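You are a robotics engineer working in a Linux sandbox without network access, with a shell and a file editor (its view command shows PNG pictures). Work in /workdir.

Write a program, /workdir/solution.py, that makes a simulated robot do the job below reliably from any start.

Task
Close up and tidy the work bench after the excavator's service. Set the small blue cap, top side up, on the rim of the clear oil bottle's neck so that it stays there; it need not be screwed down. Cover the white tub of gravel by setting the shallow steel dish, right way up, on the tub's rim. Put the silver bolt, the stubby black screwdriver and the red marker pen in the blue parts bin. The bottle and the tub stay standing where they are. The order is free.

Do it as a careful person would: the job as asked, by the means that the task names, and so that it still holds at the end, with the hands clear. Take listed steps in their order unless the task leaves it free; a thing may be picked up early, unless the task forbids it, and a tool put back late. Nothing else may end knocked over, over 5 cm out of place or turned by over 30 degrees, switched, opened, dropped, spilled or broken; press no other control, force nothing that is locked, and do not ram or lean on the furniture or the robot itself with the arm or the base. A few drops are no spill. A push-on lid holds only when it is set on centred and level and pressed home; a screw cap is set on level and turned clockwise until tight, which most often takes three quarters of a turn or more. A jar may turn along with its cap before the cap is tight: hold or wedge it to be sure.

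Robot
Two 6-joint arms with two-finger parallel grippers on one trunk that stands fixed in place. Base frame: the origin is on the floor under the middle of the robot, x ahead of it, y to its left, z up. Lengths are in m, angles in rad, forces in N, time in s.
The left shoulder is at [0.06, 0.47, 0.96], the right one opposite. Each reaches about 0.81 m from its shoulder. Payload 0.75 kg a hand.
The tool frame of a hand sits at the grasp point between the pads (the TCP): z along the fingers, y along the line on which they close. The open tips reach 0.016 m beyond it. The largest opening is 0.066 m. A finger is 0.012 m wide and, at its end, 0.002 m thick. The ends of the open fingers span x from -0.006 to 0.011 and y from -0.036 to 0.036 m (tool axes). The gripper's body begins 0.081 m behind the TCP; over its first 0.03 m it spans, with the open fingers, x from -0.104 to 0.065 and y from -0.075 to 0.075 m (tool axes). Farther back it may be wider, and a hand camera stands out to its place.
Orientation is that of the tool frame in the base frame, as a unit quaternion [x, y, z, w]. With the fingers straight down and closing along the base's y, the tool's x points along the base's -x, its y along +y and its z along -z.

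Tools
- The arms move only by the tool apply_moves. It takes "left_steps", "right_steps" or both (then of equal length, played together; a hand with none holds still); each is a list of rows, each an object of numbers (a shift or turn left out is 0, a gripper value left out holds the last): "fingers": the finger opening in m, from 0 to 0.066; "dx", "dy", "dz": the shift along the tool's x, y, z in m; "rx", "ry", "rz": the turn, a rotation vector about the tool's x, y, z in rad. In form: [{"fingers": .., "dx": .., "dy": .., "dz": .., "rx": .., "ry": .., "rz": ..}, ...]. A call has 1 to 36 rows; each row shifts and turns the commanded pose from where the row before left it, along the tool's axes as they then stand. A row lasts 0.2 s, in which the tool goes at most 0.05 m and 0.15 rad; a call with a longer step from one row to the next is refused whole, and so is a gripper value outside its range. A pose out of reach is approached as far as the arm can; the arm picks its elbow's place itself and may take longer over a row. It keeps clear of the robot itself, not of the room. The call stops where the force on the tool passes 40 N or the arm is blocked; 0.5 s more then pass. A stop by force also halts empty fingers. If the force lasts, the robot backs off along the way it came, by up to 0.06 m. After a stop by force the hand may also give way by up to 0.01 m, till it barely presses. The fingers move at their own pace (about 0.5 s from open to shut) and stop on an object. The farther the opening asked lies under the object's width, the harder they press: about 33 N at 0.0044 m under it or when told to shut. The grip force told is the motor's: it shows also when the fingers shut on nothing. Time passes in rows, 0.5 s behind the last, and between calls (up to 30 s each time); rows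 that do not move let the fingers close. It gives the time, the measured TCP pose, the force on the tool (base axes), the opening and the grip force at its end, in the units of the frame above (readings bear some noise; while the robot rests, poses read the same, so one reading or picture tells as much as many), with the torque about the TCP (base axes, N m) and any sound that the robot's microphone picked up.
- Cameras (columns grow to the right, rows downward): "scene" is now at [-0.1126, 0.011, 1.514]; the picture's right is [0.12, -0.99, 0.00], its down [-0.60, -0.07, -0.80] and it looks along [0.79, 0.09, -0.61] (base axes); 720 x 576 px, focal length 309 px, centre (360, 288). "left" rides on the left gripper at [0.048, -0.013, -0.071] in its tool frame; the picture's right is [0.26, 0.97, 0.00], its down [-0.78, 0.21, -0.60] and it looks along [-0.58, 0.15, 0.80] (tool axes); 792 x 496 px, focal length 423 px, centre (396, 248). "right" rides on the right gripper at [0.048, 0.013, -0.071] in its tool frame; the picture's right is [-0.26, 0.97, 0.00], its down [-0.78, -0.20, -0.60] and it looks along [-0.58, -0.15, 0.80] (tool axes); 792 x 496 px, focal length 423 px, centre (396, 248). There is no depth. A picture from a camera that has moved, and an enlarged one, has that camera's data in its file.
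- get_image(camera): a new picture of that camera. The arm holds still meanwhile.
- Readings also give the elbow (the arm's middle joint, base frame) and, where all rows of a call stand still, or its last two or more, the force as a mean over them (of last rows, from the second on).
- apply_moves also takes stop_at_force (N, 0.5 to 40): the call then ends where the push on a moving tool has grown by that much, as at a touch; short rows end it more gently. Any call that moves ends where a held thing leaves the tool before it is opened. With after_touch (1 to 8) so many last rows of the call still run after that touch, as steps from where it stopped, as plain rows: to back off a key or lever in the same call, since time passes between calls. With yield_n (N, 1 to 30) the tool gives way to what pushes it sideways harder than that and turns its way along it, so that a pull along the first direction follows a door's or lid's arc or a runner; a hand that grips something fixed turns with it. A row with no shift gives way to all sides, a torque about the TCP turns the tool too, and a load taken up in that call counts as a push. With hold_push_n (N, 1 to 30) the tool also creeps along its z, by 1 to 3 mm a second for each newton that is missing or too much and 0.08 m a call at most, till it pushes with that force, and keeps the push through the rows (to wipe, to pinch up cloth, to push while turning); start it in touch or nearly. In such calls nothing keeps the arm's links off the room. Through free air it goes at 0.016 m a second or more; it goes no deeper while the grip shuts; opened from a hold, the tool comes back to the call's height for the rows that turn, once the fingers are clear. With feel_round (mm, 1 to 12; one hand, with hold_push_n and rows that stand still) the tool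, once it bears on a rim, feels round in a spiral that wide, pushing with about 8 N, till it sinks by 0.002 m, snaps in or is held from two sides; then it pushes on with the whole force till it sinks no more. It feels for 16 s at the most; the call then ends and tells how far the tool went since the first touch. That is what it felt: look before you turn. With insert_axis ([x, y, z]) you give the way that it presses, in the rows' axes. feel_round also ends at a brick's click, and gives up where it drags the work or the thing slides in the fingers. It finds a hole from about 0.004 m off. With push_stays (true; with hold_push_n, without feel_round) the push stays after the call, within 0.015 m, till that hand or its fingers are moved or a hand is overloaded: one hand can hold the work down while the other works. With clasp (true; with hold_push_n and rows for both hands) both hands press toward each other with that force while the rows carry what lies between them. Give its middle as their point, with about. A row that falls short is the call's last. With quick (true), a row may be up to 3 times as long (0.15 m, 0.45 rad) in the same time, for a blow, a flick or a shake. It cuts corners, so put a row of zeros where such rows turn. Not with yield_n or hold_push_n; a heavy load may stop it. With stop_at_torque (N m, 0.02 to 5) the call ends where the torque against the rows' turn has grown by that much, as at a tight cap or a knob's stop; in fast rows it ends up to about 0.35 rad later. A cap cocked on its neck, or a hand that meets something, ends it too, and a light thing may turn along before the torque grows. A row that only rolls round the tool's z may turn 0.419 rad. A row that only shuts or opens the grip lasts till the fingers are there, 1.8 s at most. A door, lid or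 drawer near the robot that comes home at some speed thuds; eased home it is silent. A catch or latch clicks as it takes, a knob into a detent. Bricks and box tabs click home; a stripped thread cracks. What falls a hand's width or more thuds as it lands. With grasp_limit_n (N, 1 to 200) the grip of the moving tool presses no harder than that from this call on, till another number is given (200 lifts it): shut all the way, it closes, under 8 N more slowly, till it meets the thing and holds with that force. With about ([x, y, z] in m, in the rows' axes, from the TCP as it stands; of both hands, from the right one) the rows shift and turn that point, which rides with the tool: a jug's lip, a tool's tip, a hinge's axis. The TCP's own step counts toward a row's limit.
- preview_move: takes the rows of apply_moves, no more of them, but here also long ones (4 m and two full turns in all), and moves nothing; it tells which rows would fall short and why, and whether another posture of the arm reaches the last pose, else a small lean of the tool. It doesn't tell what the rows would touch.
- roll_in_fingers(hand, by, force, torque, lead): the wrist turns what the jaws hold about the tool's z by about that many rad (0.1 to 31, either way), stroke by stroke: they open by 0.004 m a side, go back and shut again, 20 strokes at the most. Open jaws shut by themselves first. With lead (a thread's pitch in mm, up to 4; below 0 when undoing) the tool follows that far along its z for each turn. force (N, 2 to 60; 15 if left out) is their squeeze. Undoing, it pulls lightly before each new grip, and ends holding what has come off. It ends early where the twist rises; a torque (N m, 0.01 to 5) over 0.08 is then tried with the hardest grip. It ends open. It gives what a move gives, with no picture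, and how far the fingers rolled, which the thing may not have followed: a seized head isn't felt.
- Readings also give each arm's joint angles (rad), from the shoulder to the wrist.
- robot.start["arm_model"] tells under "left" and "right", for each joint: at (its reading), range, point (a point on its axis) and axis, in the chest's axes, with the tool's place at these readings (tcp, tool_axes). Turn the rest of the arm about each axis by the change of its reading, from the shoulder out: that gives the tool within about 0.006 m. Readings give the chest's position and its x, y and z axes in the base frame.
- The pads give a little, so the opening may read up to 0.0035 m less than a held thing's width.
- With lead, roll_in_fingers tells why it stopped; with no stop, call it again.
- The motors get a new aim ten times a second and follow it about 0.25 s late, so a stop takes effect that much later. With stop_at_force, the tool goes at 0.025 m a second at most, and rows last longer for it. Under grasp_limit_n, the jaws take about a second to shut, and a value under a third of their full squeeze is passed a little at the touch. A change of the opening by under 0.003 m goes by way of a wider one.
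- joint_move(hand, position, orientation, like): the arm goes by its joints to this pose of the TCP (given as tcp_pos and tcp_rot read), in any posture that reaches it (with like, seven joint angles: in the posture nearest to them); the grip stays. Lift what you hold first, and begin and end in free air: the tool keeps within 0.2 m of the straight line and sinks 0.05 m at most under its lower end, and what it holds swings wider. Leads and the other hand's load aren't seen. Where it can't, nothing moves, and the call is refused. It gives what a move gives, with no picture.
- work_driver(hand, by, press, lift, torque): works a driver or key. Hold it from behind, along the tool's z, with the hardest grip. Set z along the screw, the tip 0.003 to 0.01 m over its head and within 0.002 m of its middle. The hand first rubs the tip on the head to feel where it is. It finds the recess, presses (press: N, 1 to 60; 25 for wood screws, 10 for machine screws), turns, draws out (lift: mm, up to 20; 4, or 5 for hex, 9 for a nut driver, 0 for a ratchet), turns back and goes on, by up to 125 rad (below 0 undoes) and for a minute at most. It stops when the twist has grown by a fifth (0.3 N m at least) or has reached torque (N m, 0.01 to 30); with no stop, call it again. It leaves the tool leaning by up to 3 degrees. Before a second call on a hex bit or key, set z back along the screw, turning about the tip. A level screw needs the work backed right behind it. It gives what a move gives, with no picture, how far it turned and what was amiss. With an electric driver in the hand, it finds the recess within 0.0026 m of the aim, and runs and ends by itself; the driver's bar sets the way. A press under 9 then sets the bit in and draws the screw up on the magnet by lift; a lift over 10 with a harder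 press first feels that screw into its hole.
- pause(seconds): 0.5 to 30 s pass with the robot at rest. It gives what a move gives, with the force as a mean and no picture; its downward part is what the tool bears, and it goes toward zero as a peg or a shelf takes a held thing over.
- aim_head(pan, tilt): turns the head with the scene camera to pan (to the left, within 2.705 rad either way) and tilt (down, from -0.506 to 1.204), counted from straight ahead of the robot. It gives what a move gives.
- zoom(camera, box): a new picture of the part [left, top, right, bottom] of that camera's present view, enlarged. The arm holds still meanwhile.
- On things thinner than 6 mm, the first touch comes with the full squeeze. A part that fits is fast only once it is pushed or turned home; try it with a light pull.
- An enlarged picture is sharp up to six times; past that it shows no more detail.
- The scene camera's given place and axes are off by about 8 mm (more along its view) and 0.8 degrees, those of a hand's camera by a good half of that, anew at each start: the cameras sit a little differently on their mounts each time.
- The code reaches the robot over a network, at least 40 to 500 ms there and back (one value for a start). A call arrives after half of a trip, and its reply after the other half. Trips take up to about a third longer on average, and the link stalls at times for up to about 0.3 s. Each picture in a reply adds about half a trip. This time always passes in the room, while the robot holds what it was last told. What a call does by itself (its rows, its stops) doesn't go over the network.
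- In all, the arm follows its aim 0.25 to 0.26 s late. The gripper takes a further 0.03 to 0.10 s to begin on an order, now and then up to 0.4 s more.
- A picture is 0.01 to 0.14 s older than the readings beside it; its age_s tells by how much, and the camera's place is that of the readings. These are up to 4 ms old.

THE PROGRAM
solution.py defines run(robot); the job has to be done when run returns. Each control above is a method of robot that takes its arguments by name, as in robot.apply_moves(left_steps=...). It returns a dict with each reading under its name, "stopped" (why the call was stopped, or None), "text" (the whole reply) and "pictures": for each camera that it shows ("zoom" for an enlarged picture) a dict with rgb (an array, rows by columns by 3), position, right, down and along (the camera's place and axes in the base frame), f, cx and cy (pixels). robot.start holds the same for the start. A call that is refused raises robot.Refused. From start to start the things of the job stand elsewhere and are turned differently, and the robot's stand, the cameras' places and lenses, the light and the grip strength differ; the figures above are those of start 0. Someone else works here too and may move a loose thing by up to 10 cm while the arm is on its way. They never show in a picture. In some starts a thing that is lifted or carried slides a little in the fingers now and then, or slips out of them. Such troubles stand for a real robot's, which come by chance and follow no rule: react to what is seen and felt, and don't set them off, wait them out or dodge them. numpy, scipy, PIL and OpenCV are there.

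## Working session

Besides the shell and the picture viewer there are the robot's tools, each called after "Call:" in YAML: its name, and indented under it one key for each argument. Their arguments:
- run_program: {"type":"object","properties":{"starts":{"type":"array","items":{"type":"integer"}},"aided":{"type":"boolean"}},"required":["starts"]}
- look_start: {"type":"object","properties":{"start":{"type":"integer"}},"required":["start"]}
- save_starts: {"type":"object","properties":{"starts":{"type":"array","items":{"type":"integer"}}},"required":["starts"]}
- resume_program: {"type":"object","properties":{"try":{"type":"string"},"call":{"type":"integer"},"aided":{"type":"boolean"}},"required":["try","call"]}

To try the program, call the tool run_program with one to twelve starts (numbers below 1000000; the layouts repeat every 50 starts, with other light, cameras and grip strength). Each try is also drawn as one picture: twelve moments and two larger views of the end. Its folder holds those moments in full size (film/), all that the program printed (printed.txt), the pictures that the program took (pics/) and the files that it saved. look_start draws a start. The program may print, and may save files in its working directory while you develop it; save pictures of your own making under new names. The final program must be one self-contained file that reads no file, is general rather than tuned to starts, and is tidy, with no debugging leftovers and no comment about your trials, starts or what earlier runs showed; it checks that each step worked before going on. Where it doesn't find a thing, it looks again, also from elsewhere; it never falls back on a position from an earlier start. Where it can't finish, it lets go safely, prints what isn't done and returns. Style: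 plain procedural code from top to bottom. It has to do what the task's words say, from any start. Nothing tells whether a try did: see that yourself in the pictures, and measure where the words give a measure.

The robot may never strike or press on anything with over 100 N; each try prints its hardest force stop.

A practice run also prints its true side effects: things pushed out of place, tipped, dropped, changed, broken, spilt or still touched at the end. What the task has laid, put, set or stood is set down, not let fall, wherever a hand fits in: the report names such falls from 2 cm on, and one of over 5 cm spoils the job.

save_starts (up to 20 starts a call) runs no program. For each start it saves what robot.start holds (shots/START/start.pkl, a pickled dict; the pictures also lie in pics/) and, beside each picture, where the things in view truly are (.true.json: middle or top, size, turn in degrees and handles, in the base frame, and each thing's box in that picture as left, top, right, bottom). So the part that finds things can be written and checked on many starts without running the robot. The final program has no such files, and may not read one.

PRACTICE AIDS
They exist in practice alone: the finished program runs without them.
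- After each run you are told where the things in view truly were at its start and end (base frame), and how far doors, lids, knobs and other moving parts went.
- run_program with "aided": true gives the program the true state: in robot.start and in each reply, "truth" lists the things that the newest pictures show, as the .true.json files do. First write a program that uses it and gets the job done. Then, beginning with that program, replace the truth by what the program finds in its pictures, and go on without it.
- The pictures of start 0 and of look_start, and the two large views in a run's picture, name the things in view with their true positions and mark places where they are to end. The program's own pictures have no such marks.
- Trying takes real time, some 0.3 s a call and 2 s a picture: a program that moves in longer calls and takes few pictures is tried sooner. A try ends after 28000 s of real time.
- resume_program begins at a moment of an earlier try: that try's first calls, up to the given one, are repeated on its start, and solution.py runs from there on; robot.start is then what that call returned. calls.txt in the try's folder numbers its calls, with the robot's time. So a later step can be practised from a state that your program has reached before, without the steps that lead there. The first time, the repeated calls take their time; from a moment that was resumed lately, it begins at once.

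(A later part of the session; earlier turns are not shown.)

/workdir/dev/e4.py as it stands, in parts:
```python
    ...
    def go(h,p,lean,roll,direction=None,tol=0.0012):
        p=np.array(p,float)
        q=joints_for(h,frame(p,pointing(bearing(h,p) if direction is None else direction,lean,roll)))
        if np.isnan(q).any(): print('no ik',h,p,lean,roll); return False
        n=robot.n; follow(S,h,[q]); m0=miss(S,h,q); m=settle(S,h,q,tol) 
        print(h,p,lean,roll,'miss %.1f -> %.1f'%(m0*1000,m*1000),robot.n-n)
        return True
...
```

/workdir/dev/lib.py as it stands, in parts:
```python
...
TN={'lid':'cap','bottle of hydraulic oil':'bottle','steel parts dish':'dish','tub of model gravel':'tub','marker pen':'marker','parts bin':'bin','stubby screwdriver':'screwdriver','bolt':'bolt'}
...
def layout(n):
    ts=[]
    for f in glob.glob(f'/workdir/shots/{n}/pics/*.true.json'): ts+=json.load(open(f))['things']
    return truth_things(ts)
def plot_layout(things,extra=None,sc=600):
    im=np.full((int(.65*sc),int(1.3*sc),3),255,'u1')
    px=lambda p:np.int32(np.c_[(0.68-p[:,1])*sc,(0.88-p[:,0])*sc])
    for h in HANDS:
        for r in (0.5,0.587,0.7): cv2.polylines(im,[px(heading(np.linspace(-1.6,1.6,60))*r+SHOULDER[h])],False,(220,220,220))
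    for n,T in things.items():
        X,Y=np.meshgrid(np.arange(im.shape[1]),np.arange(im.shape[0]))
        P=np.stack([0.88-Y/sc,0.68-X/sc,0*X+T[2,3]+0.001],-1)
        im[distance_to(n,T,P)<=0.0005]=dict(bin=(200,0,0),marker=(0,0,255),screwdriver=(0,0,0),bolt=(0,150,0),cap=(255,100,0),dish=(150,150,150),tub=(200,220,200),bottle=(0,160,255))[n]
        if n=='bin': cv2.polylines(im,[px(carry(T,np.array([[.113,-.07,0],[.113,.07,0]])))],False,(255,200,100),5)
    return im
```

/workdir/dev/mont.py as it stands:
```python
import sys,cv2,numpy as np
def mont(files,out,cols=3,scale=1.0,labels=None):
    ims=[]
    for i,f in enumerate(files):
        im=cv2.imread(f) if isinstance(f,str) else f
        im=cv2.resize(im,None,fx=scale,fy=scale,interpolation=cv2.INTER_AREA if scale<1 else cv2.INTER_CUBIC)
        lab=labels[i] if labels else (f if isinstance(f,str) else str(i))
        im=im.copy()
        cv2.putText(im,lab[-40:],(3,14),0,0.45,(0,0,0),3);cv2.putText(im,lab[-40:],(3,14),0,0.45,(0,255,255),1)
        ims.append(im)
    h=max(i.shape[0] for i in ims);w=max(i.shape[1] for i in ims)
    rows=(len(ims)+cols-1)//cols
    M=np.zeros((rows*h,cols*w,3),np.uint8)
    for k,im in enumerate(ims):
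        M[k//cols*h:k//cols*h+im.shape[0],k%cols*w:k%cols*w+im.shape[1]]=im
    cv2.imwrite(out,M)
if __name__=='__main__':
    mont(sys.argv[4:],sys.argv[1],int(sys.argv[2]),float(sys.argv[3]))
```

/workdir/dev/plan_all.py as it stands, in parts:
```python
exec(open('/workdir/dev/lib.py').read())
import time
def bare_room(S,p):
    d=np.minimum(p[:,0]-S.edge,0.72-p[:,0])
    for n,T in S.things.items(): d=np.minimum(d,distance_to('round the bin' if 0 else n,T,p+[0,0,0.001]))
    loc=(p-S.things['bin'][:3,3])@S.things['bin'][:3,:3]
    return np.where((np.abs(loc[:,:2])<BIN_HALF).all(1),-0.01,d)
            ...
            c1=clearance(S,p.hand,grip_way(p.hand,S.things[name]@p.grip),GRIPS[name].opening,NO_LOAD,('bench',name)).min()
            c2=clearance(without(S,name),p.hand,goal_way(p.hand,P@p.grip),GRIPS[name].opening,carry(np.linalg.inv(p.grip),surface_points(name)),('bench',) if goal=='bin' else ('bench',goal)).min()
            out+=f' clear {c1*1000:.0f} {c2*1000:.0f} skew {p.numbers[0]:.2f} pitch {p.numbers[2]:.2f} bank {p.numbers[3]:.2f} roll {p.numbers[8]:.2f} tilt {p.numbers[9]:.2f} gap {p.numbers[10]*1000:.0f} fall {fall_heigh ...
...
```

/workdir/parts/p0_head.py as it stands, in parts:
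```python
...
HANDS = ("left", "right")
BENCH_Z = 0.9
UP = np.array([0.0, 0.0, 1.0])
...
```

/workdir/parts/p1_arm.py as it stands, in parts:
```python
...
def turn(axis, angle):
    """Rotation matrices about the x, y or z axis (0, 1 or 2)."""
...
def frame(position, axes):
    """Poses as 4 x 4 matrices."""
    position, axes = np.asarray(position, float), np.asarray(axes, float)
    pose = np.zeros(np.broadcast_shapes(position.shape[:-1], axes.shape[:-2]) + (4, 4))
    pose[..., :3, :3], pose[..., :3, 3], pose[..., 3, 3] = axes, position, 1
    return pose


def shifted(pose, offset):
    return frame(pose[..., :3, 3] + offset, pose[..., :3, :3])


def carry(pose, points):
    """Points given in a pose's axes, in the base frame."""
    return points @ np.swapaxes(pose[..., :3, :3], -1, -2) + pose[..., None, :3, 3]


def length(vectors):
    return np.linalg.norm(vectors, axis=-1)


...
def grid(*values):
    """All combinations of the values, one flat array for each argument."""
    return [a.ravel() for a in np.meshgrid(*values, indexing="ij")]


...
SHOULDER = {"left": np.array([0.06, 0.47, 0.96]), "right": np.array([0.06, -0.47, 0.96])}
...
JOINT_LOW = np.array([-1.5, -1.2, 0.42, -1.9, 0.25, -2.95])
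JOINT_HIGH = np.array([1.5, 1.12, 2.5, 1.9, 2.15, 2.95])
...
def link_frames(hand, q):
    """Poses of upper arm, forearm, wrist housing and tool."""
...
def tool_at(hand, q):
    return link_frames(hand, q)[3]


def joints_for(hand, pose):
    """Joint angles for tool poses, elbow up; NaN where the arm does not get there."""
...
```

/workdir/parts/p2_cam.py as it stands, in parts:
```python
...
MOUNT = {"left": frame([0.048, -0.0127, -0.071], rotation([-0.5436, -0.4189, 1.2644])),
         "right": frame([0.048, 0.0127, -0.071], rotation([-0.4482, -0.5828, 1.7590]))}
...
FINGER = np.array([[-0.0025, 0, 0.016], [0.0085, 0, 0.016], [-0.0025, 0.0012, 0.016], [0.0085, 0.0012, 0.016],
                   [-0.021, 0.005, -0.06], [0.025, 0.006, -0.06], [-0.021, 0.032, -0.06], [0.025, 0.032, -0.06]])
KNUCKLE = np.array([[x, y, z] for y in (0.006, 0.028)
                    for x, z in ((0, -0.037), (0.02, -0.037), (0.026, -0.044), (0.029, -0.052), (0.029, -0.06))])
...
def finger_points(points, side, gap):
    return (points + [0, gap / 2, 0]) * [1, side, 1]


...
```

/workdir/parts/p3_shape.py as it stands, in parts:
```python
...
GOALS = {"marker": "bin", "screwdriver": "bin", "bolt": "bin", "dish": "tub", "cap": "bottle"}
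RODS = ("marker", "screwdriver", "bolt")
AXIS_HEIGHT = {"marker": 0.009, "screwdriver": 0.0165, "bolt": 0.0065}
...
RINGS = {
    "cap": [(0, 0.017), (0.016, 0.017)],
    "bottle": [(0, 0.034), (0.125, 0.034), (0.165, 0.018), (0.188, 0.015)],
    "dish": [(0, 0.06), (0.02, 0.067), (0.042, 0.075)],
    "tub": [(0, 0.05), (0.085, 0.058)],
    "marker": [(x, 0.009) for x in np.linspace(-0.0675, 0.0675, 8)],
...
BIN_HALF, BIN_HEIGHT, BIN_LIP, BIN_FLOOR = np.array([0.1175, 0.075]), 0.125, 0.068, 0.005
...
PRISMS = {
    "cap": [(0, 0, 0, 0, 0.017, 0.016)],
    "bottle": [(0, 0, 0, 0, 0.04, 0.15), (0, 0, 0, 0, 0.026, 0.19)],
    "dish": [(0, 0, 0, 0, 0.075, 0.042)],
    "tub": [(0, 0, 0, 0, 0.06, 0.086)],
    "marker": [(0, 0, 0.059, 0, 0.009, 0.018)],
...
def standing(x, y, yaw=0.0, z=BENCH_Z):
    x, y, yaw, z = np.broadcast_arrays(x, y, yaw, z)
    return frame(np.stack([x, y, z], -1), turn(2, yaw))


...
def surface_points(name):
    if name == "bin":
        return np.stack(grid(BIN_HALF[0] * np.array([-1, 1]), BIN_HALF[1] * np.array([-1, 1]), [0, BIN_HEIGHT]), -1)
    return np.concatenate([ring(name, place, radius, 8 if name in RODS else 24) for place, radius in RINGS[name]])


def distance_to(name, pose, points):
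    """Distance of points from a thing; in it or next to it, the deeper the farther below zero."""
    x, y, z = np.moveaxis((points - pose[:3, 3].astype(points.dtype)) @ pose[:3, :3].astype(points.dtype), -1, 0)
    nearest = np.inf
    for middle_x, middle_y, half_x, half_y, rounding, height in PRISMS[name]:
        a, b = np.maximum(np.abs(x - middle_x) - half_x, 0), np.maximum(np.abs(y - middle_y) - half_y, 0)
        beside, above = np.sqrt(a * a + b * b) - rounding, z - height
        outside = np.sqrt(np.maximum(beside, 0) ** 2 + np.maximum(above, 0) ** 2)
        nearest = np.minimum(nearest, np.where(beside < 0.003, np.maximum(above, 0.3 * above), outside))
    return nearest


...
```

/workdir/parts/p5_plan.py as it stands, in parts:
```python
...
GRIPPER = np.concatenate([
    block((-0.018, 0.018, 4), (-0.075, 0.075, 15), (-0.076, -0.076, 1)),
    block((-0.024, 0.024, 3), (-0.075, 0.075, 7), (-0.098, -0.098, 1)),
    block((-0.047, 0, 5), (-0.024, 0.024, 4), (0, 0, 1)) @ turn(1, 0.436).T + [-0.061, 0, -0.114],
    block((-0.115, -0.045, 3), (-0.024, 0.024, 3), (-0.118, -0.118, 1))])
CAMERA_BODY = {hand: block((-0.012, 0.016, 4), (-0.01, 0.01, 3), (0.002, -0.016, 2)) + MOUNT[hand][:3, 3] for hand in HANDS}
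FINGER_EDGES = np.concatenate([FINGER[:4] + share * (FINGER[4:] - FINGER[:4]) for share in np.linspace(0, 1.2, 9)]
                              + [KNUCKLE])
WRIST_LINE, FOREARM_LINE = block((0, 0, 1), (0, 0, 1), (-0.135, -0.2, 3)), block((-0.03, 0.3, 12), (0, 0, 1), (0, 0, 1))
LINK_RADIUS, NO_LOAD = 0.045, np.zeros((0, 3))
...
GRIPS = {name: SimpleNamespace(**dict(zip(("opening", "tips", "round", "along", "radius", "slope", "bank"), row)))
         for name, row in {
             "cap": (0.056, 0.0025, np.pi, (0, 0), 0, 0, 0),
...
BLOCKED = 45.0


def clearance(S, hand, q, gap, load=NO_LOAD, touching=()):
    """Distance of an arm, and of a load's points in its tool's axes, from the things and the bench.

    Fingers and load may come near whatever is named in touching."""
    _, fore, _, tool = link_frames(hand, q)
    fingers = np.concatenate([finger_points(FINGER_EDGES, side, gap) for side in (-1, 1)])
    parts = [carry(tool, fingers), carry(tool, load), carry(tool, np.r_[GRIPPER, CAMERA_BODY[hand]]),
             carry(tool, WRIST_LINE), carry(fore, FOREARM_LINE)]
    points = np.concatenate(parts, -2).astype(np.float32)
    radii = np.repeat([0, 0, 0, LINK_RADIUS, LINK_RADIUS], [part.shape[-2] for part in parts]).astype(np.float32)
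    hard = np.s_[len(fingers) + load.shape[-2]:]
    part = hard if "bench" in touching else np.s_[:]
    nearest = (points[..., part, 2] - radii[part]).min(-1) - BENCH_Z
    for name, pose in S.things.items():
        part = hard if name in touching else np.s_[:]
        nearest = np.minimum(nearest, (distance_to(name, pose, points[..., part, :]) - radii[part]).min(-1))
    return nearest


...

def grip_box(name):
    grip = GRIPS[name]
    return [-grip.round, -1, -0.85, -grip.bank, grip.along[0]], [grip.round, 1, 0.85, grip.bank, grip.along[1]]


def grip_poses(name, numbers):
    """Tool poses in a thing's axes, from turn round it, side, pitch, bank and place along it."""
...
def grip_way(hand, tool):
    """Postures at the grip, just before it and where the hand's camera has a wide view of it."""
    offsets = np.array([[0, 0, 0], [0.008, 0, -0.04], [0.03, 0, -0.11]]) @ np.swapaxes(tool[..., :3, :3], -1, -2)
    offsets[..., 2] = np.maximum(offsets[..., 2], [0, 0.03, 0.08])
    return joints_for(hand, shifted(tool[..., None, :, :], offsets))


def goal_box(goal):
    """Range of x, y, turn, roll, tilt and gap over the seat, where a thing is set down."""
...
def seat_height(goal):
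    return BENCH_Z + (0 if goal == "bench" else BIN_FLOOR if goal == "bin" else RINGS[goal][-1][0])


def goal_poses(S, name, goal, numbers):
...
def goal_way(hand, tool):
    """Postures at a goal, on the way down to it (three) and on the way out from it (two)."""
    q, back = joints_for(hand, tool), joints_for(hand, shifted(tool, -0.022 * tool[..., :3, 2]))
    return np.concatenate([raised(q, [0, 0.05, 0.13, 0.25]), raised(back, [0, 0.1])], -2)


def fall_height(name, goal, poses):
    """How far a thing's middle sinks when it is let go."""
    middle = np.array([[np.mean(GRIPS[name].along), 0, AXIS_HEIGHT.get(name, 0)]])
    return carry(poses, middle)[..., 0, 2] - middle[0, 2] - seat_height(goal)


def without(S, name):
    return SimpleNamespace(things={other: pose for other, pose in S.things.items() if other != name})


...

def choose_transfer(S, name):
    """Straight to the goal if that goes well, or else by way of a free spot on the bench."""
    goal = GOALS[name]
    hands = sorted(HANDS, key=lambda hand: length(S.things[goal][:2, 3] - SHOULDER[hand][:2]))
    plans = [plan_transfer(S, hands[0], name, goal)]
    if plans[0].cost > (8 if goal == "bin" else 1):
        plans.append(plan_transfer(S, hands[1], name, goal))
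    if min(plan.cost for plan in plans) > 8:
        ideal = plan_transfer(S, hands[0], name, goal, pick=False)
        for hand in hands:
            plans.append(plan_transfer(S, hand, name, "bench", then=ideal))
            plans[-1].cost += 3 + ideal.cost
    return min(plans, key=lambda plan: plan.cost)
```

```bash
cd /workdir; python3 - <<'E'
s=open('parts/p3_shape.py').read()
s=s[:s.index('def distance_to')]+'''def distances_to(name, pose, points):
    """Distance of a set of points from each prism of a thing; far below zero deep in it."""
    x, y, z = np.moveaxis((points - pose[:3, 3].astype(points.dtype)) @ pose[:3, :3].astype(points.dtype), -1, 0)
    distances = []
    for middle_x, middle_y, half_x, half_y, rounding, height in PRISMS[name]:
        a, b = np.maximum(np.abs(x - middle_x) - half_x, 0), np.maximum(np.abs(y - middle_y) - half_y, 0)
        beside, above = np.sqrt(a * a + b * b) - rounding, z - height
        outside = np.sqrt(beside ** 2 + np.maximum(above, 0) ** 2)
        distances.append(np.where(beside < 0.002, np.maximum(above, 0.3 * above), outside).min(-1))
    return np.stack(distances, -1)


def random_tries(low, high, count):
    return np.random.default_rng(0).uniform(low, high, (count, len(low)))


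def best_fit(misfit, tries, low, high, chains=32, rounds=14):
    """Numbers in a box with the least squared misfit: the best tries, bettered by damped Newton steps."""
    def misfits(numbers):
        return misfit(numbers.reshape(-1, len(low))).reshape(numbers.shape[:-1] + (-1,))

    def squared(numbers):
        return np.nan_to_num((misfits(numbers) ** 2).sum(-1), nan=np.inf, posinf=np.inf)

    span, identity = np.subtract(high, low), np.eye(len(low))
    if len(tries) == 0:
        return np.array(low, float), np.inf
    costs = squared(tries)
    for step in range(rounds):
        best = np.argsort(costs)[:max(int(chains * 0.82 ** step), 2)]
        tries, costs = tries[best], costs[best]
        values = misfits(tries[:, None] + np.r_[[0 * span], 0.002 * identity * span])
        slopes = np.nan_to_num(values[:, 1:] - values[:, :1]) / 0.002
        pull = -(slopes @ np.nan_to_num(values[:, 0, :, None]))[..., 0]
        free = np.where(pull > 0, tries < high, tries > low)[..., None]
        normal = (slopes * free) @ np.swapaxes(slopes * free, 1, 2)
        damped = normal[:, None] + np.logspace(0.5, 4.5, 6)[:, None, None] * identity
        steps = np.linalg.solve(damped, (pull[..., None] * free)[:, None])[..., 0]
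        fresh = np.clip(tries[:, None] + steps * span, low, high)
        fresh_costs = squared(fresh)
        pick = np.arange(len(tries)), fresh_costs.argmin(1)
        better = fresh_costs[pick] < costs
        tries[better], costs[better] = fresh[pick][better], fresh_costs[pick][better]
    return tries[costs.argmin()], costs.min()


'''
open('parts/p3_shape.py','w').write(s)
s=open('parts/p5_plan.py').read()
a=s.index('def clearance'); b=s.index('def grip_box')
s=s[:a]+'''def clearances(things, hand, q, gap, load=NO_LOAD, touching=()):
    """Distances of an arm, and of a load's points in its tool's axes, from the bench and the things.

    Fingers and load may come near whatever is named in touching."""
    _, fore, _, tool = (pose.astype(np.float32) for pose in link_frames(hand, q))
    fingers = np.concatenate([finger_points(FINGER_EDGES, side, gap) for side in (-1, 1)])
    soft = np.concatenate([carry(tool, part.astype(np.float32)) for part in (fingers, load)], -2)
    body = carry(tool, np.r_[GRIPPER, CAMERA_BODY[hand]].astype(np.float32))
    links = np.concatenate([carry(tool, WRIST_LINE), carry(fore, FOREARM_LINE)], -2)
    both = np.concatenate([soft, body], -2)
    distances = [(body if "bench" in touching else both)[..., 2].min(-1, keepdims=True) - BENCH_Z]
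    for name, pose in things.items():
        distances.append(np.minimum(distances_to(name, pose, body if name in touching else both),
                                    distances_to(name, pose, links) - LINK_RADIUS))
    return np.concatenate(distances, -1)


def excess(value):
    return np.maximum(value, 0)


def crowding(distances, wanted=0.025):
    return np.c_[1.6 * np.clip(1 - distances / wanted, 0, 1), 1500 * excess(0.005 - distances)]


def awkwardness(hand, q):
    """Misfit of postures: near a joint's limit, with the wrist far rolled or the hand far tilted."""
    room = np.minimum(q - JOINT_LOW, JOINT_HIGH - q)
    return np.c_[2 * excess(1 - room / 0.3), 0.5 * q[:, 3], 0.15 * q[:, 5], 1.1 * (tool_at(hand, q)[:, :3, 2] + UP)]


def raised(q, angles):
    """The arm swung up about its shoulder."""
    return np.maximum(q[..., None, :] - np.asarray(angles)[:, None] * np.eye(6)[1], JOINT_LOW)


def way_misfit(things, hand, ways, gap, load, touching):
    """Misfit of ways, each a row of postures from its inner end outward."""
    room = np.minimum(ways - JOINT_LOW, JOINT_HIGH - ways)[..., [0, 2, 3, 4, 5]].min(1)
    return np.c_[awkwardness(hand, ways[:, 0]), 30 * excess(0.08 - room),
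                 crowding(clearances(things, hand, ways, gap, load[..., None, :, :], touching).min(1))]


'''+s[b:]
a=s.index('def without'); b=s.index('def choose_transfer')
s=s[:a]+'''def others(S, name):
    return {other: pose for other, pose in S.things.items() if other != name}


def grip_misfit(things, hand, name, tool):
    return way_misfit(things, hand, grip_way(hand, tool), GRIPS[name].opening, NO_LOAD, ("bench", name))


def goal_misfit(S, hand, name, goal, holds, numbers):
    poses, opening = goal_poses(S, name, goal, numbers), GRIPS[name].opening
    tool, misfit = poses @ holds, numbers[:, 3:5] * [0.7, 1]
    if goal == "bin":
        fall = fall_height(name, goal, poses)
        tips = carry(tool, np.concatenate([finger_points(FINGER[:2], side, opening) for side in (-1, 1)]))
        body = carry(tool, np.r_[GRIPPER[::3], CAMERA_BODY[hand][::3]])
        misfit = np.c_[misfit, fall / 0.014, 140 * excess(fall - 0.014), 1000 * excess(fall - 0.042),
                       1000 * excess(seat_height(goal) + 0.002 - tips[..., 2].min(-1)),
                       250 * excess(-distances_to("round the bin", S.things["bin"], body))]
    if goal == "bench":
        misfit = np.c_[misfit, crowding(bare_room(S, poses[:, :3, 3]) - length(surface_points(name)[:, :2]).max(), 0.04)]
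    load = carry(np.linalg.inv(holds), surface_points(name))
    touching = ("bench",) if goal == "bin" else ("bench", goal)
    return np.c_[misfit, way_misfit(others(S, name), hand, goal_way(hand, tool), opening, load, touching)]


def plan_transfer(S, hand, name, goal, pick=True, then=None):
    """The best grip and place for taking a thing to a goal, from where another transfer may go on."""
    def tools(numbers):
        grips, poses = grip_poses(name, numbers[:, :5]), goal_poses(S, name, goal, numbers[:, 5:])
        holds = standing(0, 0, -numbers[:, 0] * (name in RODS), 0) @ grips
        return grips, holds, poses

    def misfit(numbers):
        grips, holds, poses = tools(numbers)
        parts = [numbers[:, [0, 3]] * [5.5 * (name in RODS), 4.5], goal_misfit(S, hand, name, goal, holds, numbers[:, 5:])]
        if pick:
            parts.append(grip_misfit(S.things, hand, name, S.things[name] @ grips))
        if then:
            parts.append(grip_misfit(others(S, name), then.hand, name, poses @ then.grip))
        return np.concatenate(parts, 1)

    low, high = (a + b for a, b in zip(grip_box(name), goal_box(goal)))
    tries = random_tries(low, high, 30000)
    grips, holds, poses = tools(tries)
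    reached = joints_for(hand, poses @ holds)
    if pick:
        reached += grip_way(hand, S.things[name] @ grips).sum(1)
    if then:
        reached += grip_way(then.hand, poses @ then.grip).sum(1)
    numbers, cost = best_fit(misfit, tries[np.isfinite(reached[:, 0])][:800], low, high)
    grips, holds, poses = tools(numbers[None])
    return SimpleNamespace(hand=hand, goal=goal, cost=cost, grip=grips[0], hold=holds[0], target=poses[0], numbers=numbers)


'''+s[b:]
s=s.replace('BLOCKED = 45.0','BLOCKED = 55.0').replace('> 8:','> 10:').replace('(8 if goal','(10 if goal')
open('parts/p5_plan.py','w').write(s)
s=open('dev/plan_all.py').read()
s=s.replace("distance_to('round the bin' if 0 else n,T,p+[0,0,0.001])","distances_to(n,T,p[:,None]+[0,0,0.001]).min(-1)")
s=s.replace("clearance(S,","clearances(S.things,").replace("clearance(without(S,name)","clearances(others(S,name)").replace("P@p.grip","P@p.hold").replace("inv(p.grip)","inv(p.hold)")
open('dev/plan_all.py','w').write(s)
s=open('dev/lib.py').read()
s=s.replace("distance_to(n,T,P)<=0.0005","distances_to(n,T,P[...,None,:]).min(-1)<=0.0005")
open('dev/lib.py','w').write(s)
E
(OMP_NUM_THREADS=1 python3 dev/plan_all.py 2 15 19 27 34 37 0 36 38 > /tmp/a.txt 2>&1 &  OMP_NUM_THREADS=1 python3 dev/plan_all.py 32 33 9 28 16 13 30 25 > /tmp/b.txt 2>&1; wait); cat /tmp/a.txt /tmp/b.txt | awk '($3>4) || /missing|bench|rror|inf|File/'
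```

```text
 2 marker        304.4 left  bin    t=11.5 clear 43 -1 skew 0.13 pitch -0.41 bank -0.12 roll 0.49 tilt 0.29 gap 34 fall 52 [0.7052 0.1552]
 2 screwdriver    34.5 left  bin    t=11.7 clear 41 5 skew -0.07 pitch -0.12 bank 0.16 roll -0.03 tilt -0.63 gap 32 fall 39 [0.7026 0.2194]
 2 bolt          256.4 right bench  t=12.2 clear 25 59 skew 0.00 pitch -0.00 bank -0.00 roll 0.00 tilt 0.00 gap 0 fall 2 [ 0.4132 -0.0442]
15 bolt            4.1 left  bin    t=3.3 clear 16 16 skew -0.04 pitch -0.46 bank -0.23 roll -0.19 tilt 0.37 gap 3 fall 13 [0.5562 0.1583]
19 bolt            8.4 left  bin    t=3.5 clear 5 19 skew -0.28 pitch -0.00 bank -0.26 roll -0.00 tilt 0.04 gap 10 fall 12 [0.4692 0.2794]
27 marker          4.2 left  bin    t=3.4 clear 21 8 skew -0.11 pitch -0.30 bank 0.16 roll -0.10 tilt -0.17 gap 2 fall 13 [0.4975 0.2842]
27 screwdriver    10.7 left  bin    t=11.8 clear 5 10 skew -0.16 pitch -0.12 bank 0.32 roll -0.60 tilt 0.22 gap 13 fall 15 [0.4338 0.2503]
34 bolt            5.4 left  bin    t=3.5 clear 10 5 skew 0.07 pitch 0.21 bank -0.12 roll -0.01 tilt 0.24 gap 9 fall 15 [0.6191 0.309 ]
37 marker          6.1 left  bin    t=3.4 clear 8 7 skew 0.11 pitch -0.37 bank -0.16 roll 0.23 tilt -0.13 gap 5 fall 14 [0.4926 0.2087]
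37 screwdriver     5.4 left  bin    t=3.3 clear 10 18 skew 0.09 pitch -0.55 bank -0.32 roll -0.06 tilt -0.44 gap 2 fall 7 [0.5708 0.2235]
37 cap             5.6 right bottle t=3.4 clear 5 74 skew -2.97 pitch 0.77 bank 0.00 roll 0.00 tilt 0.00 gap 0 fall 0 [ 0.459 -0.496]
 0 marker          4.6 left  bin    t=3.6 clear 9 8 skew 0.03 pitch -0.07 bank 0.14 roll -0.24 tilt 0.00 gap 15 fall 15 [0.4597 0.2523]
 0 screwdriver     7.7 left  bin    t=3.3 clear 16 7 skew -0.07 pitch 0.16 bank 0.33 roll -0.29 tilt 0.02 gap 19 fall 19 [0.5078 0.2462]
36 marker          6.4 left  bin    t=3.7 clear 52 5 skew 0.06 pitch -0.26 bank 0.03 roll 0.08 tilt -0.26 gap 2 fall 19 [0.6271 0.3159]
36 screwdriver     6.8 left  bin    t=3.1 clear 31 5 skew -0.04 pitch -0.26 bank -0.05 roll -0.34 tilt 0.04 gap 20 fall 20 [0.6916 0.3414]
36 bolt            9.4 left  bin    t=3.4 clear 62 5 skew 0.05 pitch -0.19 bank 0.13 roll -0.02 tilt 0.19 gap 18 fall 22 [0.5811 0.3011]
38 marker         11.4 left  bin    t=11.1 clear 19 5 skew -0.08 pitch 0.07 bank 0.21 roll -0.04 tilt 0.08 gap 18 fall 24 [0.6625 0.2991]
38 screwdriver     7.9 left  bin    t=3.1 clear 54 5 skew 0.07 pitch 0.06 bank 0.21 roll 0.33 tilt 0.05 gap 20 fall 19 [0.7271 0.3636]
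38 bolt           11.5 left  bench  t=13.1 clear 59 66 skew -0.01 pitch -0.25 bank -0.06 roll 0.00 tilt 0.00 gap 0 fall 2 [0.4839 0.1571]
38 bolt            6.9 left  bin    t=3.8 clear 43 5 skew 0.07 pitch 0.56 bank -0.01 roll 0.24 tilt 0.49 gap 5 fall 18 [0.6586 0.3596]
32 bolt            4.5 left  bin    t=3.3 clear 55 18 skew 0.09 pitch -0.20 bank -0.33 roll -0.07 tilt 0.01 gap 9 fall 12 [0.4765 0.3422]
32 dish            5.1 left  bench  t=6.4 clear 23 24 skew 0.64 pitch -0.61 bank 0.00 roll 0.00 tilt 0.00 gap 0 fall 0 [0.493  0.0137]
33 screwdriver     5.8 left  bin    t=3.1 clear 20 6 skew 0.05 pitch -0.27 bank 0.22 roll 0.29 tilt -0.02 gap 17 fall 17 [0.6865 0.2554]
33 bolt            9.9 right bench  t=10.9 clear 23 23 skew -0.01 pitch -0.44 bank 0.10 roll 0.00 tilt 0.00 gap 0 fall 2 [0.4619 0.0374]
33 bolt            9.1 left  bench  t=12.7 clear 43 45 skew 0.00 pitch -0.16 bank 0.02 roll 0.00 tilt 0.00 gap 0 fall 2 [0.5155 0.45  ]
33 bolt            5.8 left  bin    t=3.7 clear 37 5 skew 0.02 pitch -0.10 bank 0.09 roll -0.33 tilt 0.09 gap 17 fall 18 [0.566 0.289]
 9 bolt            9.8 left  bin    t=2.4 clear 12 16 skew -0.21 pitch 0.72 bank 0.33 roll 0.14 tilt -0.64 gap 2 fall 18 [0.4232 0.1726]
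28 screwdriver     9.3 left  bench  t=10.5 clear 25 27 skew 0.00 pitch 0.10 bank 0.14 roll 0.00 tilt 0.00 gap 0 fall 0 [0.5939 0.4471]
28 screwdriver     4.3 left  bin    t=3.1 clear 23 7 skew 0.11 pitch -0.36 bank 0.03 roll 0.44 tilt -0.25 gap 13 fall 15 [0.685  0.2692]
28 bolt            8.3 left  bin    t=3.1 clear 52 5 skew -0.17 pitch -0.49 bank -0.27 roll 0.32 tilt 0.25 gap 7 fall 13 [0.6049 0.2455]
28 dish          223.8 left  bench  t=6.5 clear -5 34 skew 2.34 pitch 0.35 bank 0.00 roll 0.00 tilt 0.00 gap 0 fall 0 [0.4896 0.0149]
16 dish            6.3 left  bench  t=6.7 clear 19 16 skew -2.16 pitch -0.38 bank 0.00 roll 0.00 tilt 0.00 gap 0 fall 0 [0.4162 0.1096]
13 marker          5.8 left  bin    t=3.5 clear 18 5 skew 0.08 pitch 0.26 bank -0.15 roll 0.00 tilt -0.23 gap 2 fall 17 [0.5007 0.2566]
30 dish            3.9 left  bench  t=6.4 clear 59 31 skew -1.31 pitch -0.01 bank 0.00 roll 0.00 tilt 0.00 gap 0 fall 0 [ 0.4846 -0.0048]
25 dish            9.7 left  bench  t=7.7 clear 38 22 skew -0.80 pitch -0.68 bank 0.00 roll 0.00 tilt 0.00 gap 0 fall 0 [ 0.4134 -0.0193]
```

```bash
cd /workdir; python3 - <<'E'
s=open('parts/p3_shape.py').read()
s=s[:s.index('def distances_to')]+'''def beside(prism, pose, points):
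    """Level distance of points from the side of a thing's prism."""
    local = (points - pose[:2, 3]) @ turn(2, np.arctan2(pose[1, 0], pose[0, 0]))[:2, :2]
    return length(excess(np.abs(local - prism[:2]) - prism[2:4])) - prism[4]


def excess(value):
    return np.maximum(value, 0)


def random_tries(low, high, count):
    return np.random.default_rng(0).uniform(low, high, (count, len(low)))


def search(cost, tries, low, high, chains=64, rounds=5, stride=0.12):
    """The cheapest numbers in a box: the best of some tries, bettered by ever finer random steps."""
    random, span, brood = np.random.default_rng(0), np.subtract(high, low), 6
    if len(tries) == 0:
        return np.array(low, float), np.inf
    costs = np.nan_to_num(cost(tries), nan=np.inf, posinf=np.inf)
    while chains > 1:
        best = np.argsort(costs)[:chains]
        tries, costs = tries[best], costs[best]
        for _ in range(rounds):
            shape = (len(tries), brood, len(span))
            steps = random.normal(size=shape) * (random.random(shape) < 0.6) * random.uniform(0.1, 1, shape[:2] + (1,))
            fresh = np.clip(tries[:, None] + steps * stride * span, low, high)
            fresh_costs = np.nan_to_num(cost(fresh.reshape(-1, len(span))), nan=np.inf, posinf=np.inf).reshape(shape[:2])
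            pick = np.arange(len(tries)), fresh_costs.argmin(1)
            better = fresh_costs[pick] < costs
            tries[better], costs[better] = fresh[pick][better], fresh_costs[pick][better]
        chains, brood, stride = chains // 2, 2 * brood, 0.65 * stride
    return tries[costs.argmin()], costs.min()


'''
a=s.index(',\n    "round the bin"'); b=s.index('}',a)
s=s[:a]+s[b:]
open('parts/p3_shape.py','w').write(s)
E
cat > parts/p5_plan.py <<'E'
# ---------------------------------------------------------------- planning

def block(xs, ys, zs):
    return np.stack(grid(*(np.linspace(*span) for span in (xs, ys, zs))), -1)


# Points on the undersides of gripper and arm.
GRIPPER = np.concatenate([
    block((-0.018, 0.018, 2), (-0.075, 0.075, 19), (-0.076, -0.076, 1)),
    block((-0.006, 0.006, 2), (-0.075, 0.075, 7), (-0.076, -0.076, 1)),
    block((-0.024, 0.024, 2), (-0.075, 0.075, 7), (-0.098, -0.098, 1)),
    block((-0.047, 0, 6), (-0.024, 0.024, 4), (0, 0, 1)) @ turn(1, 0.436).T + [-0.061, 0, -0.114],
    block((-0.115, -0.045, 3), (-0.024, 0.024, 3), (-0.118, -0.118, 1)),
    block((-0.028, 0.028, 2), (-0.032, 0.032, 2), (-0.11, -0.22, 8))])
CAMERA_BODY = block((-0.012, 0.016, 4), (-0.01, 0.01, 3), (0.002, -0.016, 2))
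FOREARM_BODY = block((-0.04, 0.32, 19), (-0.042, 0.042, 3), (-0.04, -0.04, 1))
FINGER_EDGES = np.concatenate([FINGER[:4] + share * (FINGER[4:] - FINGER[:4]) for share in np.linspace(0, 1.2, 7)]
                              + [KNUCKLE[3::5]])
PAD, NO_LOAD = np.array([0.003, 0.0, 0.01]), np.zeros((0, 3))
# How things are gripped: opening, height of the fingertips, turn round the thing, span along it,
# distance from its axis, slope of the gripped wall, and how far the hand may bank on top of that.
GRIPS = {name: SimpleNamespace(**dict(zip(("opening", "tips", "round", "along", "radius", "slope", "bank"), row)))
         for name, row in {
             "cap": (0.052, 0.0025, np.pi, (0, 0), 0, 0, 0),
             "dish": (0.04, 0.016, np.pi, (0, 0), 0.0675, 0.33, 0),
             "marker": (0.034, 0.001, 0.3, (-0.02, 0.02), 0, 0, 0.36),
             "screwdriver": (0.05, 0.002, 0.3, (-0.028, -0.018), 0, 0, 0.42),
             "bolt": (0.026, 0.0005, 0.45, (-0.008, 0.002), 0, 0, 0.33)}.items()}
# Margins round the things, and what it costs to come within each.
MARGINS, MARGIN_COSTS = np.array([0.004, 0.007, 0.011, 0.017, 0.026]), np.array([30, 5, 1.5, 1, 0.5])
FLOOR_CORNER, FLOOR_CELL, FLOOR_SHAPE = np.array([0.1, -0.85]), 0.002, (450, 850)
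BLOCKED, LIFT = 45.0, 0.04


def height_map(things, bench=True):
    """For each cell of the bench and each margin, the height under which a point is within that margin."""
    heights = np.zeros(FLOOR_SHAPE + MARGINS.shape, np.float32) + np.float32(BENCH_Z + MARGINS if bench else 0)
    for name, pose in things.items():
        first = np.clip((pose[:2, 3] - 0.17 - FLOOR_CORNER) / FLOOR_CELL, 0, np.subtract(FLOOR_SHAPE, 170)).astype(int)
        points = FLOOR_CORNER + (first + np.moveaxis(np.mgrid[:170, :170], 0, -1) + 0.5) * FLOOR_CELL
        window = heights[first[0]:first[0] + 170, first[1]:first[1] + 170]
        for prism in PRISMS[name]:
            near = beside(prism, pose, points)[..., None] < MARGINS
            window[:] = np.maximum(window, near * (pose[2, 3] + prism[5] + MARGINS))
    return heights


def free_space(things, touching=()):
    """Height maps for the arm, and for fingers and load, which may come near what is named in touching."""
    rest = {name: pose for name, pose in things.items() if name not in touching}
    return SimpleNamespace(arm=height_map(things), fingers=height_map(rest, "bench" not in touching))


def headroom(heights, points):
    """How far sets of points stay above a height map, for each margin."""
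    rows, columns = (np.clip((points[..., k] - np.float32(FLOOR_CORNER[k])) / FLOOR_CELL, 0, FLOOR_SHAPE[k] - 1).astype(np.int32)
                     for k in (0, 1))
    under = heights.reshape(-1, len(MARGINS)).take(np.moveaxis(rows * FLOOR_SHAPE[1] + columns, -1, 0), 0)
    return (np.moveaxis(points[..., 2], -1, 0)[..., None] - under).min(0)


def crowding(space, hand, ways, gap, load=NO_LOAD):
    """Cost of how near an arm comes to things in ways (rows of postures), with a load's points in its tool's axes."""
    _, fore, _, tool = (pose.astype(np.float32) for pose in link_frames(hand, np.nan_to_num(ways)))
    fingers = np.concatenate([finger_points(FINGER_EDGES, side, gap) for side in (-1, 1)])
    body = np.r_[GRIPPER, CAMERA_BODY + MOUNT[hand][:3, 3]]
    parts = [(space.arm, fore, FOREARM_BODY), (space.arm, tool, body), (space.fingers, tool, fingers)]
    if load.size:
        parts.append((space.fingers, tool, load[..., None, :, :]))
    room = np.min([headroom(heights, carry(pose, np.float32(points))) for heights, pose, points in parts], 0).min(-2)
    return np.clip(-room / 0.004, 0, 1) @ MARGIN_COSTS + 1000 * excess(-room[..., 0]) + 0 * ways.sum((-2, -1))


def awkwardness(hand, q):
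    """Cost of postures: near a joint's limit, with the wrist far rolled or the hand far tilted."""
    room = np.minimum(q - JOINT_LOW, JOINT_HIGH - q)
    return ((2 * excess(1 - room / 0.3) ** 2).sum(-1) + 0.3 * q[..., 3] ** 2 + 0.03 * q[..., 5] ** 2
            + 2.4 * (1 + tool_at(hand, q)[..., 2, 2]))


def grip_box(name):
    grip = GRIPS[name]
    return [-1, -1, -0.85, -1, grip.along[0]], [1, 1, 0.85, 1, grip.along[1]]


def grip_poses(name, numbers):
    """Tool poses in a thing's axes before and after the fingers shut, and what they cost.

    The numbers are the turn round the thing, side, pitch, bank and place along it."""
    grip, (angle, side, pitch, bank, along) = GRIPS[name], numbers.T
    angle = grip.round * (np.sign(angle) * excess(3 * np.abs(angle) - 2) if name in RODS else angle)
    bank = grip.bank * np.sign(bank) * excess(2 * np.abs(bank) - 1)
    axes = turn(0, bank - grip.slope) @ turn(2, np.where(side > 0, np.pi, 0)) @ turn(1, np.pi + pitch)
    tips = np.concatenate([finger_points(FINGER[:2], s, 0 if grip.slope else grip.opening) for s in (-1, 1)])
    pad = np.stack(np.broadcast_arrays(0, grip.radius, grip.tips - ((tips - PAD) @ axes[:, 2].T).min(0)), -1)
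    square, skew = frame(pad - axes @ PAD, axes), angle * (name in RODS)
    return (standing(along, 0, angle, 0) @ square, standing(along, 0, angle - skew, 0) @ square,
            12 * np.abs(skew) + 4 * np.abs(bank) + 15 * bank ** 2)


def grip_way(hand, tool):
    """Postures at a grip, just before it, where the camera has a wide view of it, and lifted from it."""
    offsets = np.array([[0, 0, 0], [0.008, 0, -0.04], [0.03, 0, -0.11], [0, 0, 0]]) @ np.swapaxes(tool[..., :3, :3], -1, -2)
    offsets[..., 2] = np.maximum(offsets[..., 2], [0, 0.03, 0.08, LIFT])
    return joints_for(hand, shifted(tool[..., None, :, :], offsets))


def grip_cost(space, hand, name, tool):
    ways = grip_way(hand, tool)
    return awkwardness(hand, ways).mean(1) + crowding(space, hand, ways[:, :3], GRIPS[name].opening)


def goal_box(goal):
    """Range of x, y, turn, roll, tilt and gap over the seat, where a thing is set down."""
    if goal == "bin":
        return [-0.1, -0.06, -np.pi, -0.6, -0.8, 0.002], [0.1, 0.06, np.pi, 0.6, 0.8, 0.04]
    if goal == "bench":
        return [0.3, -0.55, -np.pi, 0, 0, 0], [0.66, 0.4, np.pi, 0, 0, 0]
    return [0, 0, -np.pi, 0, 0, 0], [0, 0, np.pi, 0, 0, 0]


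def seat_height(goal):
    return BENCH_Z + (0 if goal == "bench" else BIN_FLOOR if goal == "bin" else RINGS[goal][-1][0])


def goal_poses(S, name, goal, numbers):
    x, y, yaw, roll, tilt, gap = numbers.T
    axes = turn(1, tilt) @ turn(0, roll)
    poses = standing(x, y, yaw) @ frame([0, 0, 0], axes)
    if goal != "bench":
        poses = S.things[goal] @ poses
    poses[:, 2, 3] = seat_height(goal) + gap - (surface_points(name) @ axes[:, 2].T).min(0)
    return poses


def goal_way(hand, tool):
    """Postures at a goal and straight above it."""
    return joints_for(hand, shifted(tool[..., None, :, :], np.array([[0], [LIFT]]) * UP))


def fall_height(name, goal, poses):
    """How far a thing's middle sinks when it is let go."""
    middle = np.array([[np.mean(GRIPS[name].along), 0, AXIS_HEIGHT.get(name, 0)]])
    return carry(poses, middle)[..., 0, 2] - middle[0, 2] - seat_height(goal)


def others(S, name):
    return {other: pose for other, pose in S.things.items() if other != name}


def goal_space(S, name, goal):
    return free_space(others(S, name), ("bench",) if goal == "bin" else ("bench", goal))


def goal_cost(S, space, hand, name, goal, holds, numbers):
    poses, opening = goal_poses(S, name, goal, numbers), GRIPS[name].opening
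    tool, cost = poses @ holds, 0.5 * numbers[:, 3] ** 2 + numbers[:, 4] ** 2
    if goal == "bin":
        fall = fall_height(name, goal, poses)
        tips = carry(tool, np.concatenate([finger_points(FINGER[:2], side, opening) for side in (-1, 1)]))
        cost += (fall / 0.014) ** 2 + 400 * excess(fall - 0.015) + 3000 * excess(fall - 0.042)
        cost += 3000 * excess(seat_height(goal) + 0.002 - tips[..., 2].min(-1))
    if goal == "bench":
        room = bare_room(S, poses[:, :3, 3]) - length(surface_points(name)[:, :2]).max()
        cost += 100 * excess(0.04 - room) + 3000 * excess(0.005 - room)
    ways, load = goal_way(hand, tool), carry(np.linalg.inv(holds), surface_points(name))
    return cost + awkwardness(hand, ways).mean(1) + crowding(space, hand, ways[:, :1], opening, load)


def plan_transfer(S, hand, name, goal, pick=True, then=None):
    """The best grip and place for taking a thing to a goal, from where another transfer may go on."""
    here, there = free_space(S.things, ("bench", name)), goal_space(S, name, goal)

    def placing(numbers):
        _, holds, costs = grip_poses(name, numbers[:, :5])
        return costs + goal_cost(S, there, hand, name, goal, holds, numbers[:, 5:])

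    def cost(numbers):
        costs = placing(numbers)
        if pick:
            costs += grip_cost(here, hand, name, S.things[name] @ grip_poses(name, numbers[:, :5])[0])
        if then:
            costs += grip_cost(there, then.hand, name, goal_poses(S, name, goal, numbers[:, 5:]) @ then.grip)
        return costs

    low, high = (a + b for a, b in zip(grip_box(name), goal_box(goal)))
    tries = random_tries(low, high, 40000)
    (grips, holds, _), poses = grip_poses(name, tries[:, :5]), goal_poses(S, name, goal, tries[:, 5:])
    reached = goal_way(hand, poses @ holds).sum((1, 2))
    if pick:
        reached += grip_way(hand, S.things[name] @ grips).sum((1, 2))
    if then:
        reached += grip_way(then.hand, poses @ then.grip).sum((1, 2))
    tries = tries[np.isfinite(reached)][:12000 if goal == "bin" else 2000]
    if len(tries) > 2000:
        tries = tries[np.argsort(placing(tries))[:2000]]
    numbers, total = search(cost, tries, low, high, 64 if goal == "bin" else 16)
    grips, holds, _ = grip_poses(name, numbers[None, :5])
    return SimpleNamespace(hand=hand, goal=goal, cost=total, grip=grips[0], hold=holds[0], numbers=numbers,
                           target=goal_poses(S, name, goal, numbers[None, 5:])[0])


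def choose_transfer(S, name):
    """Straight to the goal if that goes well, or else by way of a free spot on the bench."""
    goal = GOALS[name]
    hands = sorted(HANDS, key=lambda hand: length(S.things[goal][:2, 3] - SHOULDER[hand][:2]))
    plans = [plan_transfer(S, hands[0], name, goal)]
    if plans[0].cost > (10 if goal == "bin" else 1):
        plans.append(plan_transfer(S, hands[1], name, goal))
    if min(plan.cost for plan in plans) > 10:
        ideal = plan_transfer(S, hands[0], name, goal, pick=False)
        for hand in hands:
            plans.append(plan_transfer(S, hand, name, "bench", then=ideal))
            plans[-1].cost += 5 + ideal.cost
    return min(plans, key=lambda plan: plan.cost)


E
cat > dev/plan_all.py <<'E'
exec(open('/workdir/dev/lib.py').read())
import time
def bare_room(S,p):
    d=np.minimum(p[:,0]-S.edge,0.72-p[:,0])
    for n,T in S.things.items():
        for pr in (PRISMS[n] if n!='bin' else [(0,0,*BIN_HALF,0,0)]): d=np.minimum(d,beside(pr,T,p[:,:2]))
    return d
for n in (range(int(sys.argv[1]),int(sys.argv[2])) if len(sys.argv)==3 else map(int,sys.argv[1:])):
    S=SimpleNamespace(things=layout(n))
    S.edge=np.clip(min(T[0,3] for T in S.things.values())-0.04,0.26,0.41)
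    if len(S.things)<8: print(n,'missing',set(TN.values())-set(S.things))
    for name in GOALS:
      if name not in S.things: continue
      for leg in range(3):
        t0=time.time()
        p=choose_transfer(S,name); goal=p.goal
        out=f'{n:2d} {name:12s} {p.cost:6.1f} {p.hand:5s} {goal:6s} t={time.time()-t0:.1f}'
        if np.isfinite(p.cost):
            P=p.target
            c1=crowding(free_space(S.things,('bench',name)),p.hand,grip_way(p.hand,S.things[name]@p.grip),GRIPS[name].opening)
            c2=crowding(goal_space(S,name,goal),p.hand,goal_way(p.hand,P@p.hold),GRIPS[name].opening,carry(np.linalg.inv(p.hold),surface_points(name)))
            out+=f' crowd {c1:.1f} {c2:.1f} skew {p.numbers[0]:.2f} pitch {p.numbers[2]:.2f} bank {p.numbers[3]:.2f} roll {p.numbers[8]:.2f} tilt {p.numbers[9]:.2f} gap {p.numbers[10]*1000:.0f} fall {fall_height(name,goal,P)*1000:.0f} {P[:2,3]}'
        print(out,flush=True)
        if p.cost<BLOCKED: S.things[name]=P
        else: del S.things[name]; break
        if goal!='bench': break
E
sed -i 's/distances_to(n,T,P\[...,None,:\]).min(-1)<=0.0005/np.min([beside(pr,T,P[...,:2]) for pr in PRISMS[n]],0)<=0.0005/' dev/lib.py
(OMP_NUM_THREADS=1 python3 dev/plan_all.py 2 15 19 27 34 37 0 36 38 > /tmp/a.txt 2>&1 &  OMP_NUM_THREADS=1 python3 dev/plan_all.py 32 33 9 28 16 13 30 25 > /tmp/b.txt 2>&1; wait); cat /tmp/a.txt /tmp/b.txt | awk '($3>5) || /missing|bench|rror|inf|File/'
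```

```text
 2 marker         26.0 left  bench  t=5.9 crowd 0.0 0.0 skew -0.06 pitch 0.02 bank 0.14 roll 0.00 tilt 0.00 gap 0 fall 0 [0.4595 0.2094]
 2 marker         25.9 left  bench  t=5.0 crowd 0.0 0.0 skew 0.42 pitch 0.00 bank 0.23 roll 0.00 tilt 0.00 gap 0 fall 0 [0.4494 0.4   ]
 2 marker         17.7 left  bin    t=4.8 crowd 0.0 8.0 skew -0.28 pitch -0.11 bank -0.87 roll -0.37 tilt 0.25 gap 6 fall 22 [0.7212 0.207 ]
 2 screwdriver    16.0 left  bin    t=5.0 crowd 0.0 8.0 skew -0.30 pitch 0.63 bank 0.77 roll -0.10 tilt 0.09 gap 20 fall 21 [0.6536 0.14  ]
 2 bolt           22.0 right bench  t=5.0 crowd 0.0 0.0 skew 0.29 pitch -0.37 bank -0.14 roll 0.00 tilt 0.00 gap 0 fall 2 [0.4115 0.0502]
 2 bolt           21.5 left  bench  t=5.6 crowd 0.0 0.0 skew 0.31 pitch -0.05 bank 0.11 roll 0.00 tilt 0.00 gap 0 fall 2 [0.4115 0.3439]
 2 bolt           21.4 left  bench  t=4.6 crowd 0.0 0.0 skew 0.35 pitch 0.02 bank 0.06 roll 0.00 tilt 0.00 gap 0 fall 2 [0.4155 0.2415]
15 bolt            5.7 left  bin    t=1.5 crowd 0.5 1.5 skew -0.08 pitch 0.37 bank -0.95 roll 0.22 tilt 0.35 gap 2 fall 11 [0.5344 0.2827]
19 bolt           13.2 left  bin    t=5.4 crowd 3.0 1.6 skew -1.00 pitch 0.03 bank -0.84 roll -0.16 tilt 0.10 gap 13 fall 15 [0.599  0.2922]
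27 screwdriver    15.2 left  bin    t=6.4 crowd 8.0 1.5 skew -0.58 pitch -0.29 bank 0.99 roll -0.04 tilt 0.25 gap 7 fall 11 [0.4169 0.2544]
37 marker          6.8 left  bin    t=1.9 crowd 0.5 3.0 skew 0.21 pitch -0.30 bank -0.86 roll -0.03 tilt -0.00 gap 7 fall 7 [0.5567 0.2129]
37 screwdriver     8.8 left  bin    t=1.6 crowd 1.5 0.5 skew 0.78 pitch -0.49 bank -0.94 roll 0.50 tilt -0.30 gap 9 fall 11 [0.4858 0.2114]
 0 marker          5.3 left  bin    t=2.2 crowd 0.5 3.0 skew 0.63 pitch -0.13 bank 0.78 roll -0.45 tilt -0.01 gap 4 fall 4 [0.4951 0.2521]
 0 screwdriver     5.9 left  bin    t=1.7 crowd 1.5 1.5 skew 0.65 pitch 0.11 bank 0.82 roll -0.03 tilt -0.12 gap 6 fall 8 [0.4152 0.2606]
36 screwdriver     5.2 left  bin    t=2.2 crowd 0.0 3.0 skew -0.55 pitch -0.52 bank 0.15 roll -0.44 tilt -0.12 gap 14 fall 14 [0.7006 0.3066]
36 bolt            5.6 left  bin    t=1.6 crowd 0.0 3.0 skew 0.49 pitch 0.32 bank 0.07 roll 0.19 tilt 0.21 gap 9 fall 14 [0.6357 0.3418]
38 screwdriver    10.6 left  bin    t=4.8 crowd 0.0 3.0 skew 0.33 pitch -0.19 bank 0.67 roll 0.45 tilt -0.19 gap 21 fall 22 [0.7336 0.3567]
38 bolt            8.6 left  bin    t=1.4 crowd 0.0 3.0 skew 0.25 pitch -0.55 bank -0.43 roll 0.09 tilt 0.07 gap 20 fall 21 [0.6926 0.3034]
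32 bolt            7.7 left  bin    t=1.4 crowd 0.0 1.5 skew 0.71 pitch -0.32 bank -1.00 roll -0.11 tilt -0.14 gap 8 fall 14 [0.4666 0.3334]
32 dish           12.1 left  bench  t=2.7 crowd 0.2 0.5 skew 0.24 pitch -0.66 bank -0.54 roll 0.00 tilt 0.00 gap 0 fall 0 [0.4691 0.0133]
33 screwdriver     7.3 left  bin    t=1.8 crowd 0.0 1.5 skew 0.53 pitch -0.46 bank 0.87 roll 0.26 tilt -0.43 gap 11 fall 16 [0.6863 0.2433]
33 bolt           11.9 right bench  t=5.5 crowd 0.1 0.0 skew -0.23 pitch -0.47 bank 0.83 roll 0.00 tilt 0.00 gap 0 fall 2 [0.469  0.0449]
33 bolt            8.0 left  bin    t=1.7 crowd 0.0 3.0 skew -0.64 pitch -0.00 bank 0.92 roll -0.28 tilt 0.22 gap 11 fall 16 [0.6063 0.2421]
 9 bolt            9.7 right bench  t=6.0 crowd 0.5 0.5 skew -0.67 pitch -0.11 bank -0.62 roll 0.00 tilt 0.00 gap 0 fall 2 [ 0.3663 -0.0097]
28 screwdriver     5.6 left  bin    t=1.5 crowd 0.0 3.0 skew 0.08 pitch 0.12 bank 0.70 roll -0.11 tilt -0.26 gap 12 fall 15 [0.6157 0.2527]
28 bolt            9.2 left  bin    t=1.2 crowd 0.0 2.1 skew 0.06 pitch -0.43 bank -0.89 roll -0.32 tilt 0.29 gap 12 fall 19 [0.7107 0.2903]
28 dish          254.1 left  bench  t=2.6 crowd 0.0 0.5 skew 0.63 pitch -0.63 bank 0.09 roll 0.00 tilt 0.00 gap 0 fall 0 [0.4122 0.0687]
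16 dish            6.4 left  bench  t=2.9 crowd 0.0 0.0 skew -0.45 pitch -0.22 bank -0.60 roll 0.00 tilt 0.00 gap 0 fall 0 [0.4402 0.1083]
13 marker          5.9 left  bin    t=2.4 crowd 0.5 3.0 skew 0.23 pitch 0.23 bank -0.78 roll 0.25 tilt -0.15 gap 2 fall 12 [0.4848 0.2307]
30 dish            6.6 left  bench  t=2.8 crowd 0.0 0.0 skew -0.39 pitch -0.09 bank 0.03 roll 0.00 tilt 0.00 gap 0 fall 0 [ 0.4831 -0.0036]
25 dish            9.0 left  bench  t=2.8 crowd 0.0 0.0 skew -0.54 pitch -0.35 bank -0.26 roll 0.00 tilt 0.00 gap 0 fall 0 [ 0.4727 -0.014 ]
```

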